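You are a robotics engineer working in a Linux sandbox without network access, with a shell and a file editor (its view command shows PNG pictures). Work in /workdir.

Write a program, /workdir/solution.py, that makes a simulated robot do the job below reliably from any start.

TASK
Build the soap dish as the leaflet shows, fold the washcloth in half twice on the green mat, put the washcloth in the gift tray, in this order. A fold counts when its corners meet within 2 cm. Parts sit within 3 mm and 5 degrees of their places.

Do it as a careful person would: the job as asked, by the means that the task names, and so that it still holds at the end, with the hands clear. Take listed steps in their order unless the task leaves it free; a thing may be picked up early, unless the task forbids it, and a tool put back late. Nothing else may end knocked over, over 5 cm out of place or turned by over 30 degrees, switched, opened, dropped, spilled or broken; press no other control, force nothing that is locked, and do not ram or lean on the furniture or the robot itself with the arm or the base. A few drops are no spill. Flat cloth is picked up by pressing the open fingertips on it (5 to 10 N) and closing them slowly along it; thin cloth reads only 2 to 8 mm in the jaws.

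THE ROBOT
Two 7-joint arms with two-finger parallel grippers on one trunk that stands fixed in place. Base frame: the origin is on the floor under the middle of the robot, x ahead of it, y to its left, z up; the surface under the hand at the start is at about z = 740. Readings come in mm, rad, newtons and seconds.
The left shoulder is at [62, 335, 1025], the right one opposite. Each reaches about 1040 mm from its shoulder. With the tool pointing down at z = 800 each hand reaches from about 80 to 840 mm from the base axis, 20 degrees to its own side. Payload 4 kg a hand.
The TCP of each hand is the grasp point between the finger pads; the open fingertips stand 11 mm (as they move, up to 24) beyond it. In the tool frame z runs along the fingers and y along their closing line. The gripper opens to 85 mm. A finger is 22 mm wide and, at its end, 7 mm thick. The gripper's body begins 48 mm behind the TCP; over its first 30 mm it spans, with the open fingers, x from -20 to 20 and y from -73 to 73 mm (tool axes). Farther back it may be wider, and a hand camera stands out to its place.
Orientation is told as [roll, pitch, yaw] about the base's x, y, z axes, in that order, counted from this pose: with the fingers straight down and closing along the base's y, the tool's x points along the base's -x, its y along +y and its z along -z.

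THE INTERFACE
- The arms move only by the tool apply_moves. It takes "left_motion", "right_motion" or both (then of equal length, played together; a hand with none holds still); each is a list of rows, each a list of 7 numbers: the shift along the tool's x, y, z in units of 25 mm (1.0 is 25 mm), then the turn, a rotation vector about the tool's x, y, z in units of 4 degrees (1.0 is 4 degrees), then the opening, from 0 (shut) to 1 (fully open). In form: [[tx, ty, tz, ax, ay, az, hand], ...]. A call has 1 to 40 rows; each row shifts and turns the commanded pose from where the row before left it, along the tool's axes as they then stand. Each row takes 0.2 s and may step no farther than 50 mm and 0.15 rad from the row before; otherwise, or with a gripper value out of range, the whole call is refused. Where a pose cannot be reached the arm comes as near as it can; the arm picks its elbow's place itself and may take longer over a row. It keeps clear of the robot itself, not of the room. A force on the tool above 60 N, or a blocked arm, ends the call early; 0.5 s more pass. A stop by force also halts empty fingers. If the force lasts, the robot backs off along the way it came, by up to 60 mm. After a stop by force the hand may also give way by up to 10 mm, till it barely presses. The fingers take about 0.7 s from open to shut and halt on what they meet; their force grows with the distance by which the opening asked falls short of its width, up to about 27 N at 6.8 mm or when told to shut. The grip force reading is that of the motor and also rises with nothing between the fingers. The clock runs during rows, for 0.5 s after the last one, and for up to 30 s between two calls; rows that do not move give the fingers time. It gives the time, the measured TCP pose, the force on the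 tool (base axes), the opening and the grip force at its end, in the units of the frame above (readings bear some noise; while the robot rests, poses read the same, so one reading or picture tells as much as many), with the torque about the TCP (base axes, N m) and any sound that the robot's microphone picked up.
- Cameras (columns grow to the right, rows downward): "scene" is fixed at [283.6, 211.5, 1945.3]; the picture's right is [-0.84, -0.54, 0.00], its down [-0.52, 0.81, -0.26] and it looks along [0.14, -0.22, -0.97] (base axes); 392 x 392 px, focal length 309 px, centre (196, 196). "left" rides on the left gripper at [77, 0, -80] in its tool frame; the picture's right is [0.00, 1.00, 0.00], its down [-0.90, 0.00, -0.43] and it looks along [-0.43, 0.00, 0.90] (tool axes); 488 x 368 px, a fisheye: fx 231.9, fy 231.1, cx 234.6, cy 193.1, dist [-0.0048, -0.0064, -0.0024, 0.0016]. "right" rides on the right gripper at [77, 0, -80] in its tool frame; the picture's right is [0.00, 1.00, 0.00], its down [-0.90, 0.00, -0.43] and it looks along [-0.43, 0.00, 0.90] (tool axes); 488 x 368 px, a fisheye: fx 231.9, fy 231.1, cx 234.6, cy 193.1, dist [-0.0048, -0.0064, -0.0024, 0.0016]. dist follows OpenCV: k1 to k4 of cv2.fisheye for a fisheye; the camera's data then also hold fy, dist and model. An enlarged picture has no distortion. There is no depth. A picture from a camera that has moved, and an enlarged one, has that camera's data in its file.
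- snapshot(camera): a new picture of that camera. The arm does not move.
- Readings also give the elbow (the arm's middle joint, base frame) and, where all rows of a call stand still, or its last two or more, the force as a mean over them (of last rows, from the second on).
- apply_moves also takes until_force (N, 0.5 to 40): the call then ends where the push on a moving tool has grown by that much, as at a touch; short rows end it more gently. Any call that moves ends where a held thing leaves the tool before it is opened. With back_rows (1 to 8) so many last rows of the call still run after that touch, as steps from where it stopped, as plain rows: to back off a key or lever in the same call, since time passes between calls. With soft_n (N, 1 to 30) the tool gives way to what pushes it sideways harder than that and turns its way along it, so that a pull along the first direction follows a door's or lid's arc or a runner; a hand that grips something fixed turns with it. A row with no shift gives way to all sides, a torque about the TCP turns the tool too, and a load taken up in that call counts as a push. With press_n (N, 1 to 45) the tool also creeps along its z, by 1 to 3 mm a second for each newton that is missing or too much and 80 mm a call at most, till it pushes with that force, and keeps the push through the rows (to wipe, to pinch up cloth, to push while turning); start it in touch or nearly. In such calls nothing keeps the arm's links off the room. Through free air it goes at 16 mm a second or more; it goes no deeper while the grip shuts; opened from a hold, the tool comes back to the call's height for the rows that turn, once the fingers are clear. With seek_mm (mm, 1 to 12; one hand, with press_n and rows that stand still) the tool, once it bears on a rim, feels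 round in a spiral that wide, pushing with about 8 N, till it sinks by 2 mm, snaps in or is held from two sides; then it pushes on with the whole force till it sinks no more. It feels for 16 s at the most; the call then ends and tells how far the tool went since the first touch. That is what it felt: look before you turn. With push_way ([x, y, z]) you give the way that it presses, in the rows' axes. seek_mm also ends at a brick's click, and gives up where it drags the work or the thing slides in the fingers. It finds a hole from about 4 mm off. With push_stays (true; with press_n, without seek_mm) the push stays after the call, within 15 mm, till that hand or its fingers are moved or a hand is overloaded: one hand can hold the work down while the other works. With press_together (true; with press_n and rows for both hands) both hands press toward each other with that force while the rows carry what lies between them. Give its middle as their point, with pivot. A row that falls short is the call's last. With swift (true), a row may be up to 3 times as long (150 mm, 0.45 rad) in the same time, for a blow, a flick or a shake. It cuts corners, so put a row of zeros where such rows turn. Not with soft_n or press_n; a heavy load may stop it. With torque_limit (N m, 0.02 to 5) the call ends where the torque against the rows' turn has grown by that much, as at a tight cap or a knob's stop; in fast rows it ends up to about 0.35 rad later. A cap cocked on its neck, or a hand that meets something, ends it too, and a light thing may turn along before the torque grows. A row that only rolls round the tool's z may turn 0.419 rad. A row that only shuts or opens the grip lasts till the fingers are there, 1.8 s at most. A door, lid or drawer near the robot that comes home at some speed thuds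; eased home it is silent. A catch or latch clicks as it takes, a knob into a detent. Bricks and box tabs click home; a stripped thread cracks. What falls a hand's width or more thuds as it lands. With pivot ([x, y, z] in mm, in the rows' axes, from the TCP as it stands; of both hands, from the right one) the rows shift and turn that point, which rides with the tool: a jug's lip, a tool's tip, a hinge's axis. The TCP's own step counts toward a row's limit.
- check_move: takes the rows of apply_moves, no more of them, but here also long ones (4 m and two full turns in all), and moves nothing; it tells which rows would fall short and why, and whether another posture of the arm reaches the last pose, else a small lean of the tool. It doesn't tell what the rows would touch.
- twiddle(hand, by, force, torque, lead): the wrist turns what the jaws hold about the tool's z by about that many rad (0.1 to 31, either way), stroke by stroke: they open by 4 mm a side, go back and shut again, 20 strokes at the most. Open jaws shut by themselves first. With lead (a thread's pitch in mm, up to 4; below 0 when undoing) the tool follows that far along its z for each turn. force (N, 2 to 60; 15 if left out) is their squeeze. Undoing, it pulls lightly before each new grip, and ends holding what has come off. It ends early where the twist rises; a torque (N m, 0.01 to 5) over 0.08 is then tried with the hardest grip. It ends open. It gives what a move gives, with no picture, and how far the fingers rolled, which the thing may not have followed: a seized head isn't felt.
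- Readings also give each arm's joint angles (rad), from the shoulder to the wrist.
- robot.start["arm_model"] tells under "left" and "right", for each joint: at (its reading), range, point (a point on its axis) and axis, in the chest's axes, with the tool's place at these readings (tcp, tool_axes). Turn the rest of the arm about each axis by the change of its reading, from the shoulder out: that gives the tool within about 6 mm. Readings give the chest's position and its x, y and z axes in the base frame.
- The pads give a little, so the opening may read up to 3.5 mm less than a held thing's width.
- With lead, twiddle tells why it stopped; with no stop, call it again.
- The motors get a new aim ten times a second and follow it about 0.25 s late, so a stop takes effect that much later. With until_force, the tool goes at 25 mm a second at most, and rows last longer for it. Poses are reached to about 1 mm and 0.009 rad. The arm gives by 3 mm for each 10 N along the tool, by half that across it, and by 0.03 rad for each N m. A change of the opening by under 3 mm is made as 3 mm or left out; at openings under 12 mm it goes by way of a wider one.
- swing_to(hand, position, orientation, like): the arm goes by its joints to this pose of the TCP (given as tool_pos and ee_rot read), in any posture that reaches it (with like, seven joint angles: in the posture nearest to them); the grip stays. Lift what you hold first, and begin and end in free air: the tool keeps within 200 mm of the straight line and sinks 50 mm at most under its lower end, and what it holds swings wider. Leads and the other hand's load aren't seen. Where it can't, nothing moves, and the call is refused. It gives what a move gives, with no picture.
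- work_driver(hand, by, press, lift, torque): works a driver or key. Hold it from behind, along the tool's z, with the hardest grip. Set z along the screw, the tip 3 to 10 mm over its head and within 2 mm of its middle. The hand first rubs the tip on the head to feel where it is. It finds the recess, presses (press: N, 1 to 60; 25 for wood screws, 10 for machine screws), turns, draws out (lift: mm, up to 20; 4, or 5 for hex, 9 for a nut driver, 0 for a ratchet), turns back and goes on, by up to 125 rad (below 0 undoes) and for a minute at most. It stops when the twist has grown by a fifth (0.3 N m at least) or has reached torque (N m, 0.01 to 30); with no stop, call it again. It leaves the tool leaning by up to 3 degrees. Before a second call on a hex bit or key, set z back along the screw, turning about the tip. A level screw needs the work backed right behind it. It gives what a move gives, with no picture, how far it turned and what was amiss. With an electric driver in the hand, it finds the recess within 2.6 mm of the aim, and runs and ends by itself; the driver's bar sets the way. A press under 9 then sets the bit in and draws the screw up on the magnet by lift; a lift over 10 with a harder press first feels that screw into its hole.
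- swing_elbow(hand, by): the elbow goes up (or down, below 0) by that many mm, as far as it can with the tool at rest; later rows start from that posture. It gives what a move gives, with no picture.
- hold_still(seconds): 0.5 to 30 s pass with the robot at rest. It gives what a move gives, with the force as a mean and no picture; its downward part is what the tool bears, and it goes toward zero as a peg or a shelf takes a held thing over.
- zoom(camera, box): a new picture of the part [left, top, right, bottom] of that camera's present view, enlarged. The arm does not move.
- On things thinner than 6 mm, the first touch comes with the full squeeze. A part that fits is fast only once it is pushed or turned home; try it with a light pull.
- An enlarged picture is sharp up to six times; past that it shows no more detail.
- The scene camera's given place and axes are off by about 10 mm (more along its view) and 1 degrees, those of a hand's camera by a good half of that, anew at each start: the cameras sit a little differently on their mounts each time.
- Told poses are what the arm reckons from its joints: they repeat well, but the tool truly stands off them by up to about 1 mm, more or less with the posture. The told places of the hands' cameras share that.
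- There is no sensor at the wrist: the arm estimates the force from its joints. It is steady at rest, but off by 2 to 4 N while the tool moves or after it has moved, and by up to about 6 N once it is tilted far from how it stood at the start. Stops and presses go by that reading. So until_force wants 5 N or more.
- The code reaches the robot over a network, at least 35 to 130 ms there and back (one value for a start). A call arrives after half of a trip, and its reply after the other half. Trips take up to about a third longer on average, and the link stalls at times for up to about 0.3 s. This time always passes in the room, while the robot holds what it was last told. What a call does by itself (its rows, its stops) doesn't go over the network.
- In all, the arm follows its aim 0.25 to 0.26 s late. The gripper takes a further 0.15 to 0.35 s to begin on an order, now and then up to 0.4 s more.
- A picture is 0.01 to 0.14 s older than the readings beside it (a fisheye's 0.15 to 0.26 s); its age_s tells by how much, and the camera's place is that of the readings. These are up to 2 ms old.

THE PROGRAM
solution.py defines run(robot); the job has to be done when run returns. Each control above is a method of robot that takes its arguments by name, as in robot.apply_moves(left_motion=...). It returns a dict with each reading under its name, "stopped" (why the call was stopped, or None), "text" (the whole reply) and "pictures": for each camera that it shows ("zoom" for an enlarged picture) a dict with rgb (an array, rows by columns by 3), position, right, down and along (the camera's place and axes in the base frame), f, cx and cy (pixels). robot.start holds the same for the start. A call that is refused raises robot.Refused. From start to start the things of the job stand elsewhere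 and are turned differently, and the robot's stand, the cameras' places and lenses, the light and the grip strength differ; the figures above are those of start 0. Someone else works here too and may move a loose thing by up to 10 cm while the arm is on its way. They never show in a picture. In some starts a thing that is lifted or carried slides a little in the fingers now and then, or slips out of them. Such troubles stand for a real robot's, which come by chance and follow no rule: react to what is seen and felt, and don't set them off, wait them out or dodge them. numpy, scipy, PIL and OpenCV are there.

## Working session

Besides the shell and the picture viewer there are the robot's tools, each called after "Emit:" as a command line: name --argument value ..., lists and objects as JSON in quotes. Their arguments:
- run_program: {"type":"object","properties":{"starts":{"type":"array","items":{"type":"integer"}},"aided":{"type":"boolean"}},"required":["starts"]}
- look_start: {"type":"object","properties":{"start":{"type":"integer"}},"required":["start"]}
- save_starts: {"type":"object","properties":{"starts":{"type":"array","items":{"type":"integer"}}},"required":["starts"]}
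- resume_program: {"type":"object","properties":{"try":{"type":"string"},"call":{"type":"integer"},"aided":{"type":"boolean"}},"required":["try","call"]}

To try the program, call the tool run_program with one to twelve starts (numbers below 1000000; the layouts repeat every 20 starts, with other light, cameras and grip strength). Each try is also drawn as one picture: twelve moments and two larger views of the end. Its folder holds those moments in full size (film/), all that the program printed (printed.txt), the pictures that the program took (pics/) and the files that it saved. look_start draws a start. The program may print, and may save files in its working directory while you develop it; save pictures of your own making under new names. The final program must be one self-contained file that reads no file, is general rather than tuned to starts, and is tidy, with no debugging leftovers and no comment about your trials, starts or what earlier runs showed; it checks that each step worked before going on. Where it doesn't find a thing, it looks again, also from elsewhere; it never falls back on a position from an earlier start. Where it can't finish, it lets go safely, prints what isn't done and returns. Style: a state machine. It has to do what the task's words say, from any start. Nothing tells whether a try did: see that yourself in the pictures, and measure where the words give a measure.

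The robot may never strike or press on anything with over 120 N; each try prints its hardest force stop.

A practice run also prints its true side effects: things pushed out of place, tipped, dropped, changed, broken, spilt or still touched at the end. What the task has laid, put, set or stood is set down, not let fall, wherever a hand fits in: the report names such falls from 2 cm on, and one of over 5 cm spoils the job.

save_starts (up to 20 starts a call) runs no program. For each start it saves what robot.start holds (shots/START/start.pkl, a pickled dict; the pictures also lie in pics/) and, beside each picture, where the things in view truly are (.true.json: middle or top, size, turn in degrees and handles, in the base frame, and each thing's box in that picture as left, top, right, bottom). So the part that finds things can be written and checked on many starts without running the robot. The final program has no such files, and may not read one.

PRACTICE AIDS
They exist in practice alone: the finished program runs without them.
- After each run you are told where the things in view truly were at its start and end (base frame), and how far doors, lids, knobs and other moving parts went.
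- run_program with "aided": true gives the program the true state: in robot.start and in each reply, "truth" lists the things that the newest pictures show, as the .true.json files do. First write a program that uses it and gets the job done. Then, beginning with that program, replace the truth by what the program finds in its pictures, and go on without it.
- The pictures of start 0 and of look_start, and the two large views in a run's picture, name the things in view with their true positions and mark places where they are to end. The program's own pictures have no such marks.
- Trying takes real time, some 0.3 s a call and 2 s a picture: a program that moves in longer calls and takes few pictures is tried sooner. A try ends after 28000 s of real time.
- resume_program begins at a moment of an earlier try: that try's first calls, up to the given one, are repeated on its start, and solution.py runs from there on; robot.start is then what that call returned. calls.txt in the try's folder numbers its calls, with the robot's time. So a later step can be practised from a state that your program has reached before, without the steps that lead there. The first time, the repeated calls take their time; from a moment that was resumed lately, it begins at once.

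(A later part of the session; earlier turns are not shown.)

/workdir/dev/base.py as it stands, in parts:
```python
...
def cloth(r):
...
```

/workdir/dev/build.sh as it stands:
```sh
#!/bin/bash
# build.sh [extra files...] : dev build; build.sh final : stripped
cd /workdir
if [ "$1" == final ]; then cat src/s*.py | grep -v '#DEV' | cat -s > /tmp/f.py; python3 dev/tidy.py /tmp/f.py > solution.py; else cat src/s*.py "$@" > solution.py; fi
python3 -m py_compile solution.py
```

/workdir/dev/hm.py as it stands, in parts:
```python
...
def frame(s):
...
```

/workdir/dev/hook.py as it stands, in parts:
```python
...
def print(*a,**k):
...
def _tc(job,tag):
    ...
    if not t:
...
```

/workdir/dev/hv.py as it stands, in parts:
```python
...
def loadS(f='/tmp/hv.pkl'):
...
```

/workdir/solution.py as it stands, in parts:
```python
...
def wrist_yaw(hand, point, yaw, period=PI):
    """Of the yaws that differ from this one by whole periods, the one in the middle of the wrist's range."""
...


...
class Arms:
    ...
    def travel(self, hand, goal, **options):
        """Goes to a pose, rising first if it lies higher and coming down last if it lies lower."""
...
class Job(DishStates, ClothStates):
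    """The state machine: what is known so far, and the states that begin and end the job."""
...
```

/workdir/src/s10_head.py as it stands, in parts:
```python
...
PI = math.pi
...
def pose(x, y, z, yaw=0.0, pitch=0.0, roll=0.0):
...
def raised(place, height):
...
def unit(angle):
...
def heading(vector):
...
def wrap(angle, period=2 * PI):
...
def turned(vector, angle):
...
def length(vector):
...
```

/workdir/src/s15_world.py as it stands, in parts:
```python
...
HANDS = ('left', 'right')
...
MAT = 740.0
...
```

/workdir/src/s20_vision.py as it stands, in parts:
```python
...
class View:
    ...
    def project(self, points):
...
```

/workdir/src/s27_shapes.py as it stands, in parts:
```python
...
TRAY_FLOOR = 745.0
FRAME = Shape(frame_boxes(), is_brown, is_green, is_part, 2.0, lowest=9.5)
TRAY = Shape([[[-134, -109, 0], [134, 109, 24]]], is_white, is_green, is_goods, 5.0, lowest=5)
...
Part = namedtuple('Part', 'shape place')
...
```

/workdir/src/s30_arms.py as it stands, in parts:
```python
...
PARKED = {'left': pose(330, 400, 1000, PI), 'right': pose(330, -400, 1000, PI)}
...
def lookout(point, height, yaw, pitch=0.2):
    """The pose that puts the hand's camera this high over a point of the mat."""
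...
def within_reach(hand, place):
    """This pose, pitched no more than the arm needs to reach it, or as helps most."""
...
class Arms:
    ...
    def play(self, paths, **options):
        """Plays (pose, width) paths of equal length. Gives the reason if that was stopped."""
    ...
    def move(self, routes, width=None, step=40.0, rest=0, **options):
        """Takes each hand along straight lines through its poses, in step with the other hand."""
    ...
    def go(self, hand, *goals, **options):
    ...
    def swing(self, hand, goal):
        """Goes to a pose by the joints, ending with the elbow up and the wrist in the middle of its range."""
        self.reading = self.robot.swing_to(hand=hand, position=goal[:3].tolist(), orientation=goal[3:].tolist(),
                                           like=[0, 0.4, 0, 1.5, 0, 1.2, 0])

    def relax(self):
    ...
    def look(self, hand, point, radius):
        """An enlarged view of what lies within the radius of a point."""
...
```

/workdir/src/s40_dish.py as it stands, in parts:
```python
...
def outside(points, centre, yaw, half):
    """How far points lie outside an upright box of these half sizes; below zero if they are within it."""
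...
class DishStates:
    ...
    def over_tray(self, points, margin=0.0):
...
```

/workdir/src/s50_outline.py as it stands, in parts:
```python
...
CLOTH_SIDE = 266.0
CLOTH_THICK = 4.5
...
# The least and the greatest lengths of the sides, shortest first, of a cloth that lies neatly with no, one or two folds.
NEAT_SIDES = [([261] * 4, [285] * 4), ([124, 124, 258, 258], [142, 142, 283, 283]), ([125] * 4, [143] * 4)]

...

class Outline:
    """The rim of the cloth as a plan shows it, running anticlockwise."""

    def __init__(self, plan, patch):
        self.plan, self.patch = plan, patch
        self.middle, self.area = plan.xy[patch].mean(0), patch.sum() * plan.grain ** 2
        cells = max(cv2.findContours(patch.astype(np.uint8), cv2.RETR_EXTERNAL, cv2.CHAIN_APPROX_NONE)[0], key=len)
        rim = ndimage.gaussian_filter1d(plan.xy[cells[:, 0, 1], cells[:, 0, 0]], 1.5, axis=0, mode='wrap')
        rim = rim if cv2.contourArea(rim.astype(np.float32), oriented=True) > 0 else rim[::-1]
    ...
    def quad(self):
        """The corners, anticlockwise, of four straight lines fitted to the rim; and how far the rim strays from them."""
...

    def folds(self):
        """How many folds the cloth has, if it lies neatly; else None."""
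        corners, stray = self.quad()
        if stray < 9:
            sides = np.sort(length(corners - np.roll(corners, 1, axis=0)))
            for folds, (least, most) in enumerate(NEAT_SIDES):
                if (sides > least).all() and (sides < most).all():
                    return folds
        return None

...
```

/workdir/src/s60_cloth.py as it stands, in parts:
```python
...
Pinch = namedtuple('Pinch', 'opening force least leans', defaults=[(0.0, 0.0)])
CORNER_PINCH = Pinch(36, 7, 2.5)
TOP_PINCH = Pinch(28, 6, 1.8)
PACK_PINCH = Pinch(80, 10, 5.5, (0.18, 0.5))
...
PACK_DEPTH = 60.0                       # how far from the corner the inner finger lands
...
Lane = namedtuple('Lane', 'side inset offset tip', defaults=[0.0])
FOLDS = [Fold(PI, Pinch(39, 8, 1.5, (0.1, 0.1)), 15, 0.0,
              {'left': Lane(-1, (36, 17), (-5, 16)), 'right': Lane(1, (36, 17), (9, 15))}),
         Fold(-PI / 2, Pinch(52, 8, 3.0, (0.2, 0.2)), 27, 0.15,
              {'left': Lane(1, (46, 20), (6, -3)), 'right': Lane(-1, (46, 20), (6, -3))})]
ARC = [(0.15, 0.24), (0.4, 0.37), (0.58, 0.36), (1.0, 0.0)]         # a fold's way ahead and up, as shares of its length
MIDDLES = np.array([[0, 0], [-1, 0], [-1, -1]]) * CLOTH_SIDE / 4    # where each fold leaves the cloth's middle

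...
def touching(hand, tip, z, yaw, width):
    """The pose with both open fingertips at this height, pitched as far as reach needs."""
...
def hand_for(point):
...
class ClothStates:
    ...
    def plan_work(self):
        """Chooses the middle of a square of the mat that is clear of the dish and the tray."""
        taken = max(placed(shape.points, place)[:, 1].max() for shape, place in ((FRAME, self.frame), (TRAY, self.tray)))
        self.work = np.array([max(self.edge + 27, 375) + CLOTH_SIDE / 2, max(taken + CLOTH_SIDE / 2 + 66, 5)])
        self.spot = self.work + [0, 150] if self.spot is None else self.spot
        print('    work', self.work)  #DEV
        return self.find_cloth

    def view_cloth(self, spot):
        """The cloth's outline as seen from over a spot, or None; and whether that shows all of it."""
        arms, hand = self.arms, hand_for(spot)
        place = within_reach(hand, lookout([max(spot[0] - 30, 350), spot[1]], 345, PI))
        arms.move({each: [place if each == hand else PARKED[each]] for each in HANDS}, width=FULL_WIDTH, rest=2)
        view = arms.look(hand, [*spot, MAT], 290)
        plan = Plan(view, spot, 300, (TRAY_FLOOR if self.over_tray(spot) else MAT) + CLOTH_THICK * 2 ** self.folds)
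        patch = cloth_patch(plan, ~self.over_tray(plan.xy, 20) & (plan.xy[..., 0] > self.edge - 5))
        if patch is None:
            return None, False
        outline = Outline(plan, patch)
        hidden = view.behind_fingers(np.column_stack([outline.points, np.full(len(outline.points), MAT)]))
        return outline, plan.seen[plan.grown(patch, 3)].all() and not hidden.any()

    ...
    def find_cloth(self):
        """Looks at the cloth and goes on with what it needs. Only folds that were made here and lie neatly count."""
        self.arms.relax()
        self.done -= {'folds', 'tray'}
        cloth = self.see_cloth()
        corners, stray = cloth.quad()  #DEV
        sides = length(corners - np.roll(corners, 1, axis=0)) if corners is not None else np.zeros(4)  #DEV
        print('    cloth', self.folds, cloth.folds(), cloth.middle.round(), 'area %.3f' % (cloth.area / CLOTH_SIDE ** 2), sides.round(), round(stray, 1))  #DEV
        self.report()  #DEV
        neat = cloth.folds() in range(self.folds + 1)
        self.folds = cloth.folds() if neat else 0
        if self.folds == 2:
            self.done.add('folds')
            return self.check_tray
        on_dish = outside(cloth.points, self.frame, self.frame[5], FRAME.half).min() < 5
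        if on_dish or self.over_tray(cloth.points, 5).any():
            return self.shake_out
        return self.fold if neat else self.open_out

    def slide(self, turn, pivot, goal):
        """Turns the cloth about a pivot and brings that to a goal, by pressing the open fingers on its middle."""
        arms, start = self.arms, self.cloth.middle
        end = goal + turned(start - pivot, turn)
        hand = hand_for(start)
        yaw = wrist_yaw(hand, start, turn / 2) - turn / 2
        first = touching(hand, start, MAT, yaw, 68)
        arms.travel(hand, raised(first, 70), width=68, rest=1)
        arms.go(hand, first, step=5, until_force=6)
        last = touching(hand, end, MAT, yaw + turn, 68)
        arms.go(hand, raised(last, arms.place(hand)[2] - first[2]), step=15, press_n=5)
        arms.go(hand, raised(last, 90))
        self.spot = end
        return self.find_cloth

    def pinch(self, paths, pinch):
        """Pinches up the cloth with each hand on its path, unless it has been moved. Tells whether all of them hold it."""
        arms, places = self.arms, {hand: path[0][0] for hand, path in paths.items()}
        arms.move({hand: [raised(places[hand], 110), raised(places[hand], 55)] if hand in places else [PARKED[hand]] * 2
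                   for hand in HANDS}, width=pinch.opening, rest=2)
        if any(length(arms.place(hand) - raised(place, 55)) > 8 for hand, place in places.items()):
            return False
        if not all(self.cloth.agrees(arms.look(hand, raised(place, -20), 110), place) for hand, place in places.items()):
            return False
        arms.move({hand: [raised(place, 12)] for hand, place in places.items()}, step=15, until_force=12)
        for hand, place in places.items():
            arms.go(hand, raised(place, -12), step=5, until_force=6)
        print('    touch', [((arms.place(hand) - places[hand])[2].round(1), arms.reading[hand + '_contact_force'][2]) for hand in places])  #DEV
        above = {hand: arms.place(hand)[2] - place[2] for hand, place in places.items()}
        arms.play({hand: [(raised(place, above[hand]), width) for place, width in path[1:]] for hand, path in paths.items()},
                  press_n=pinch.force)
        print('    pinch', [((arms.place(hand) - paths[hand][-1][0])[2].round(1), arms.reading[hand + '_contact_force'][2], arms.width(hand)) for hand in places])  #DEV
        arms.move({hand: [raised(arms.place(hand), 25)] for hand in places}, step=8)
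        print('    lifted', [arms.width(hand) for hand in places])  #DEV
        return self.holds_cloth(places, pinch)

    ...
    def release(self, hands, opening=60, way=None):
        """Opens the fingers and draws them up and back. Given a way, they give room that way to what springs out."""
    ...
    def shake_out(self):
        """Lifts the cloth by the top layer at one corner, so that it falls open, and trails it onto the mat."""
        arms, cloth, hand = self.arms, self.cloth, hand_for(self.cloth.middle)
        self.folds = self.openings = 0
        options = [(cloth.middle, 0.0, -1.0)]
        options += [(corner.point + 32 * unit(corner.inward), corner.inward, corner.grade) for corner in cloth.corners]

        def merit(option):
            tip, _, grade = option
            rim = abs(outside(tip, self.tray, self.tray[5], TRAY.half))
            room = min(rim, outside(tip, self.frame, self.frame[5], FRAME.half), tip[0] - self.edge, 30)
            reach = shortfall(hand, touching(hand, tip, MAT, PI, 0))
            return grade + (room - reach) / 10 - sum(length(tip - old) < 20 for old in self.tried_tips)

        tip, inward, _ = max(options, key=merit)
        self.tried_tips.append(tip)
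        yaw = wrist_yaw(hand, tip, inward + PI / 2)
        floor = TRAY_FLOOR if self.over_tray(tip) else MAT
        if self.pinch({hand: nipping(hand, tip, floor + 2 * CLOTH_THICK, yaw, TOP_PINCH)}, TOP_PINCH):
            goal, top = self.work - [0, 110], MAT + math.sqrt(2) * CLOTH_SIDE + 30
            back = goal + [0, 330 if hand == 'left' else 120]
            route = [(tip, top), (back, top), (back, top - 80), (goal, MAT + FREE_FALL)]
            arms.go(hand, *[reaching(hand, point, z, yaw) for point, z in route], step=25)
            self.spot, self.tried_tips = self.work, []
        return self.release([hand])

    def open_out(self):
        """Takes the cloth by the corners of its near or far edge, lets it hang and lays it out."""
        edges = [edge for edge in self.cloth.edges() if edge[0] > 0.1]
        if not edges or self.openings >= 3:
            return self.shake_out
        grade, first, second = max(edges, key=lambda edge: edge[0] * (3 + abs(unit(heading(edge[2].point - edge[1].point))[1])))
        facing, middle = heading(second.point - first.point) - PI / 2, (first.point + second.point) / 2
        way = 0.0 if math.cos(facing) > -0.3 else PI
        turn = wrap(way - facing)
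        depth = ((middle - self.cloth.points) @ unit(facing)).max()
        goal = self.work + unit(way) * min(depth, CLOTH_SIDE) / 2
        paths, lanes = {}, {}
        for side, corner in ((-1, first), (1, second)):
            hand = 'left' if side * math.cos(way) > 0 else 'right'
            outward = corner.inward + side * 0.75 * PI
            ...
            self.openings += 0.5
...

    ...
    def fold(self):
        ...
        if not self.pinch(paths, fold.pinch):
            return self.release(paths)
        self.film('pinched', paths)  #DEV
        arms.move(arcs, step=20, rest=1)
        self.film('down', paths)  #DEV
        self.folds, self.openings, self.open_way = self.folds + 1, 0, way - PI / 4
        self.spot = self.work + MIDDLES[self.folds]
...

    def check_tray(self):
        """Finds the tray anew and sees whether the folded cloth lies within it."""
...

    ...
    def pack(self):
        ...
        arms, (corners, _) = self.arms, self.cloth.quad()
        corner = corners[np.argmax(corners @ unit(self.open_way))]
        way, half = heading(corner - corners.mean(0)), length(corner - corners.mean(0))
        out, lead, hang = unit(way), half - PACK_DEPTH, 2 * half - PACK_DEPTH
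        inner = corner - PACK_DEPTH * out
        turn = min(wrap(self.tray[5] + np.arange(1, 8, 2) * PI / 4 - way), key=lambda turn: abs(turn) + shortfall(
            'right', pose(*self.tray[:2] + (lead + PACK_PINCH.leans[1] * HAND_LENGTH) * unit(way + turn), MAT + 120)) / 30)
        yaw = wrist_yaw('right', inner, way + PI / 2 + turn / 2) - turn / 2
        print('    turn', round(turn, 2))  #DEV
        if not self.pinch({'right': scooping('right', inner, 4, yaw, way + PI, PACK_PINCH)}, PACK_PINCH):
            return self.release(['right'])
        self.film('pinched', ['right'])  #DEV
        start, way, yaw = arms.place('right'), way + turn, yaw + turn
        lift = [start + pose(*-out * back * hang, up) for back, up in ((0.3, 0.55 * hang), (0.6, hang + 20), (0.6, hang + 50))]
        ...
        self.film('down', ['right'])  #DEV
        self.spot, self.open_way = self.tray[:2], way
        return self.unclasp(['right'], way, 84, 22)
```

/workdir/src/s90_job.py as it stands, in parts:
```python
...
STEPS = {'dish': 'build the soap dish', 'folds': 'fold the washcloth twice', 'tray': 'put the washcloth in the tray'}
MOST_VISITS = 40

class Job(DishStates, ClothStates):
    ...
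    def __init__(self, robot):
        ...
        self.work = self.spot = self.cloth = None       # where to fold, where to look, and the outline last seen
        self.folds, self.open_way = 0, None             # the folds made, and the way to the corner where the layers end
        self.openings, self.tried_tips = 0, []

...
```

```bash
cd /workdir; grep -h 'lies' runs/050_start*/log.txt | tr -s ' \n' ' ' | sed 's/lies//g' | cut -c1-900; python3 - <<'E'
def rep(a,b):
    global s
    assert s.count(a)==1,(s.count(a),a); s=s.replace(a,b)
p='src/s50_outline.py'; s=open(p).read()
a=s.index('NEAT_SIDES ='); b=s.index('\n',a)
s=s[:a]+'''NEAT_SIDES = [([260] * 4, [285] * 4),
              ([124, 124, 264, 272], [139, 139, 277, 282]),
              ([125] * 4, [139, 139, 139, 149])]
OUTER_SPAN = 254.5              # what the top and the bottom layer of the second fold measure together
HEM_HEIGHT = 28.0               # of the top layer's end, which stands up a little'''+s[b:]
rep('''    def folds(self):
        """How many folds the cloth has, if it lies neatly; else None."""
        corners, stray = self.quad()
        if stray < 9:
''','''    def folds(self, slack):
        """How many folds the cloth has, if it lies neatly but for some slack; else None."""
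        corners, stray = self.quad()
        if stray < 9.5 + slack:
''')
rep("(sides > least).all() and (sides < most).all()","(sides + slack > least).all() and (sides - slack < most).all()")
rep('''class Outline:''','''def hem_depth(view, corner, out, along):
    """How far within a corner the top layer ends: at the innermost sharp line that runs along the cloth's side."""
    depths, runs, slants = np.arange(-4, 48, 0.25), np.arange(-10, 11), np.linspace(-0.4, 0.4, 17)
    sharpness = []
    for slant in slants:
        points = corner[:2] - (depths + slant * runs[:, None])[..., None] * out + (runs[:, None, None] - 19) * along
        colours = view.colours(view.project(np.dstack([points, np.full(points.shape[:2], corner[2])])))
        sharpness.append(abs(ndimage.gaussian_filter1d(np.log(colours[..., 1] + 5).mean(0), 2, order=1)))
    best = np.max(sharpness, axis=0)
    lines = np.flatnonzero((best == ndimage.maximum_filter1d(best, 9)) & (best > 0.008))
    if not len(lines):
        return math.inf
    return depths[lines[-1]] + 14 * slants[np.argmax(sharpness, axis=0)[lines[-1]]]


class Outline:''')
open(p,'w').write(s)

p='src/s60_cloth.py'; s=open(p).read()
rep("TOP_PINCH = Pinch(28, 6, 1.8)","TOP_PINCH = Pinch(36, 7, 1.8)")
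rep("Lane(-1, (36, 17), (-5, 16)), 'right': Lane(1, (36, 17), (9, 15))","Lane(-1, (36, 17), (-5, 14)), 'right': Lane(1, (36, 17), (11, 15))")
rep("Lane(1, (46, 20), (6, -3)), 'right': Lane(-1, (46, 20), (6, -3))","Lane(1, (46, 20), (5, -3), 0.2), 'right': Lane(-1, (46, 20), (5, -3), 0.68)")
rep("MIDDLES = np.array([[0, 0], [-1, 0], [-1, -1]]) * CLOTH_SIDE / 4    # where each fold leaves the cloth's middle",
    "MIDDLES = np.array([[0, 0], [-72, -20], [-72, -92]])                # where each fold leaves the cloth's middle\nCORNERS_MEET = 20.0")
rep("CLOTH_SIDE / 2 + 66, 5)","CLOTH_SIDE / 2 + 72, 5)")
rep('''cloth.folds(), cloth.middle''','''cloth.folds(self.slack()), cloth.middle''')
rep('''        neat = cloth.folds() in range(self.folds + 1)
        self.folds = cloth.folds() if neat else 0
        if self.folds == 2:
            self.done.add('folds')
            return self.check_tray
        on_dish = outside(cloth.points, self.frame, self.frame[5], FRAME.half).min() < 5
        if on_dish or self.over_tray(cloth.points, 5).any():
            return self.shake_out
        return self.fold if neat else self.open_out
''','''        shown = cloth.folds(self.slack())
        neat = shown in range(self.folds + 1)
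        self.folds = shown if neat else 0
        if self.folds == 2:
            return self.check_corners
        if self.room(cloth.points).min() < 3 or cloth.area < 0.32 * CLOTH_SIDE ** 2:
            return self.shake_out
        return self.fold if neat else self.open_out

    def slack(self):
        """By how much the limits on neatness have been widened, since the cloth has needed many tries."""
        return max(self.visits['find_cloth'] - 12, 0) / 7

    def room(self, points):
        """How far points lie from the dish and from the tray."""
        return np.minimum(*(outside(points, place, place[5], shape.half) for shape, place in self.furniture()))

    def furniture(self):
        return [Part(FRAME, self.frame), Part(TRAY, self.tray)]

    def floor(self, point):
        return TRAY_FLOOR if self.over_tray(point) else MAT
''')
rep("for shape, place in ((FRAME, self.frame), (TRAY, self.tray)))","for shape, place in self.furniture())")
rep("(TRAY_FLOOR if self.over_tray(spot) else MAT) + CLOTH_THICK","self.floor(spot) + CLOTH_THICK")
rep('''        arms.play({hand: [(raised(place, above[hand])''','''        if any(pinch.leans) and max(above.values()) > 7:
            return False
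        arms.play({hand: [(raised(place, above[hand])''')
rep("corner.point + 32 * unit(corner.inward)","corner.point + 40 * unit(corner.inward)")
rep("            tip, _, grade = option\n","            tip, inward, grade = option\n")
rep("return grade + (room - reach) / 10 - sum(length(tip - old) < 20 for old in self.tried_tips)",
    "tries = sum(length(tip - old) < 20 for old in self.tried_tips)\n            return grade + (room - reach) / 10 - 2 * unit(inward) @ self.open_end - tries")
rep("        floor = TRAY_FLOOR if self.over_tray(tip) else MAT\n","")
rep("floor + 2 * CLOTH_THICK","self.floor(tip) + 3 * CLOTH_THICK")
rep("self.spot, self.tried_tips = self.work, []","self.spot, self.open_end, self.tried_tips = self.work, np.zeros(2), []")
rep("self.openings >= 3","self.openings >= 4")
rep("""        grade, first, second = max(edges, key=lambda edge: edge[0] * (3 + abs(unit(heading(edge[2].point - edge[1].point))[1])))
""","""
        def merit(edge):
            facing = unit(heading(edge[2].point - edge[1].point) - PI / 2)
            return edge[0] * (3 + abs(facing[0]) + facing @ self.open_end)

        grade, first, second = max(edges, key=merit)
""")
rep("        self.spot = self.work\n\n    def fold","        self.spot, self.open_end = self.work, np.zeros(2)\n\n    def fold")
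rep("""            return self.release(paths)
""","""            self.release(paths)
            return self.survey
""")
rep("self.folds, self.openings, self.open_way = self.folds + 1, 0, way - PI / 4","self.folds, self.openings, self.open_end = self.folds + 1, 0, unit(way - PI / 4)")
rep('''    def check_tray(self):''','''    def check_corners(self):
        """Measures how far the four corners lie apart. The inner layers make the outline, the top layer's end
        shows from the side, and the bottom layer is as much longer as the top one is shorter.
        """
        arms, (corners, _) = self.arms, self.cloth.quad()
        corner, hem_end, _, fold_end = np.roll(corners, -np.argmax(corners @ self.open_end), axis=0)
        out, along = unit(heading(corner - fold_end)), unit(heading(corner - hem_end))
        spot = corner + 80 * out - 20 * along
        hand, point = hand_for(spot), np.r_[corner, self.floor(corner) + HEM_HEIGHT]
        place = within_reach(hand, lookout([max(spot[0], 370), spot[1]], 270, PI))
        arms.move({each: [place if each == hand else PARKED[each]] for each in HANDS}, rest=2)
        print('    corner')  #DEV
        top = hem_depth(arms.look(hand, point - [*20 * (out + along), 0], 70), point, out, along)
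        gap = max(top, 2 * length(corner - fold_end) - OUTER_SPAN - top)
        print('    gap %.1f top %.1f' % (gap, top))  #DEV
        if gap > CORNERS_MEET - 2 + self.slack():
            return self.shake_out
        if gap < CORNERS_MEET:
            self.done.add('folds')
        return self.check_tray

    def check_tray(self):''')
rep("corner = corners[np.argmax(corners @ unit(self.open_way))]","corner = corners[np.argmax(corners @ self.open_end)]")
rep("""        inner = corner - PACK_DEPTH * out
""","""        inner = corner - PACK_DEPTH * out
        if self.room(corner + 25 * out) < 20 or abs(wrap(way + 0.75 * PI)) > 0.6:
            return self.slide(wrap(-0.75 * PI - way), corners.mean(0), self.work + MIDDLES[2] + [15, 25])
""")
rep("""PACK_PINCH)}, PACK_PINCH):
            return self.release(['right'])
""","""PACK_PINCH)}, PACK_PINCH):
            self.release(['right'])
            return self.survey
""")
rep("self.spot, self.open_way = self.tray[:2], way","self.spot, self.open_end = self.tray[:2], unit(way)")
rep("        self.spot = end\n","        self.spot, self.open_end = end, turned(self.open_end, turn)\n")
open(p,'w').write(s)

p='src/s90_job.py'; s=open(p).read()
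rep("self.folds, self.open_way = 0, None             #","self.folds, self.open_end = 0, np.zeros(2)      #")
rep("MOST_VISITS = 40","MOST_VISITS = 70")
open(p,'w').write(s)

p='src/s30_arms.py'; s=open(p).read()
rep('''        self.reading = self.robot.swing_to(hand=hand, position=goal[:3].tolist(), orientation=goal[3:].tolist(),
                                           like=[0, 0.4, 0, 1.5, 0, 1.2, 0])
''','''        for farther in (0, 100, 200):
            place = goal + pose(farther, 0, 0)
            try:
                self.reading = self.robot.swing_to(hand=hand, position=place[:3].tolist(),
                                                   orientation=place[3:].tolist(), like=[0, 0.4, 0, 1.5, 0, 1.2, 0])
                return
            except self.robot.Refused:
                self.go(hand, np.r_[place[:3], 0, 0, self.place(hand)[5]] + pose(100, 0, 0))
''')
open(p,'w').write(s)
E
cat > /tmp/a.py <<'E'
import sys; sys.path.insert(0,'/workdir/dev')
from hv import *
for s in loadS():
    if s['k']!=2 or s['run']!='050' or len(s['zs'])<2: continue
    C,q=s['C'],s['q']; o,h,_,f=np.roll(q,-np.argmax(q@[-1,-1]),0); out,al=unit(heading(o-f)),unit(heading(o-h))
    t=hem_depth(s['zs'][1],np.r_[o,C[3,2]+2],out,al); print(s['start'],'%.1f true %.1f'%(t,-(C[3,:2]-o)@out),end=' | ')
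E
echo; python3 /tmp/a.py
```

```text
  [-2. -6.] -0.02  [ -9. -20.] 0.08  [10. -1.] -0.0  [ 4. -12.] 0.05  [ -5. -10.] -0.02  [-10. -24.] 0.06  [-5. 3.] 0.03  [-10. -4.] 0.1  [13. -1.] -0.0  [ 8. -11.] 0.05  [-7. -8.] -0.05  [-10. -21.] 0.05  [15. 2.] 0.01  [10. -8.] 0.06  [-2. -7.] -0.06  [ -6. -24.] 0.06  [-10. -2.] -0.0  [-11. -11.] 0.07  [-11. -3.] -0.03  [-14. -16.] 0.04  [10. -1.] 0.01  [ 5. -12.] 0.1  [ -8. -13.] -0.04  [-12. -27.] 0.03  [ -4. -10.] -0.04  [ -8. -24.] 0.03  [-14. 3.] 0.01  [-20. -6.] 0.04  [-11. -4.] -0.03  [-15. -17.] 0.06  [-7. -3.] -0.02  [-10. -15.] 0.06  [-3. -4.] -0.02  [ -7. -15.] 0.07  [ 3. -7.] -0.05  [ -1. -22.] 0.03  [-9. 6.] 0.01  [-14. -4.] 0.06 

100 12.5 true 19.2 | 100 6.8 true 11.8 | 101 47.1 true 33.0 | 102 18.1 true 19.2 | 102 9.2 true 9.6 | 103 21.1 true 15.0 | 103 9.9 true 6.2 | 104 14.5 true 14.6 | 105 15.0 true 12.9 | 106 19.3 true 20.9 | 106 10.2 true 10.3 | 107 1.0 true 116.8 | 108 20.5 true 20.1 | 108 30.1 true 33.1 | 109 11.9 true 11.6 | 109 8.0 true 8.1 | 110 16.8 true 16.7 | 111 18.4 true 17.8 | 111 19.8 true 19.5 | 
```

```bash
cd /workdir; sed -i 's/\[-72, -20\], \[-72, -92\]\]) /[-70, -13], [-70, -88]]) /' src/s60_cloth.py; cat > dev/e6.py <<'E'
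START=int(os.getcwd().split('start')[-1])
class Test(Job):
    def check_tray(self):
        nxt=Job.check_tray(self)
        if 'tray' in self.done and not getattr(self,'patted',0):
            self.patted=1; arms=self.arms; q=self.cloth.quad()[0]
            c,h,_,f=np.roll(q,-np.argmax(q@self.open_end),axis=0); out,al=unit(heading(c-f)),unit(heading(c-h))
            tip=c-22*out-24*al; yaw=wrist_yaw('right',tip,heading(out)); p=touching('right',tip,TRAY_FLOOR+20,yaw,22)
            _tc(self,'before'); arms.travel('right',raised(p,40),width=22); arms.go('right',raised(p,-12),step=5,until_force=6)
            if START%2: arms.go('right',arms.place('right'),rest=8,press_n=15)
            else: arms.go('right',arms.place('right'),rest=4,press_n=6)
            _tc(self,'pressed'); arms.go('right',raised(p,80),rest=3); _tc(self,'patted')
        return nxt
    def find_cloth(self):
        if self.arms.reading['t']>520 and self.folds==0: return None
        return Job.find_cloth(self)
def run(robot):
    j=Test(robot); j.run(j.get_ready); j.run(j.leave)
    print('RESULT',sorted(j.done),{k[:9]:v for k,v in j.visits.items() if v>1 and k not in ('inspect_dish','find_parts','inspect_soap','pick_part','set_slat')},round(j.arms.reading['t']))
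E
bash dev/build.sh dev/hook.py dev/e6.py; python3 -m pyflakes solution.py 2>/dev/null | head
```

```text
(no output)
```

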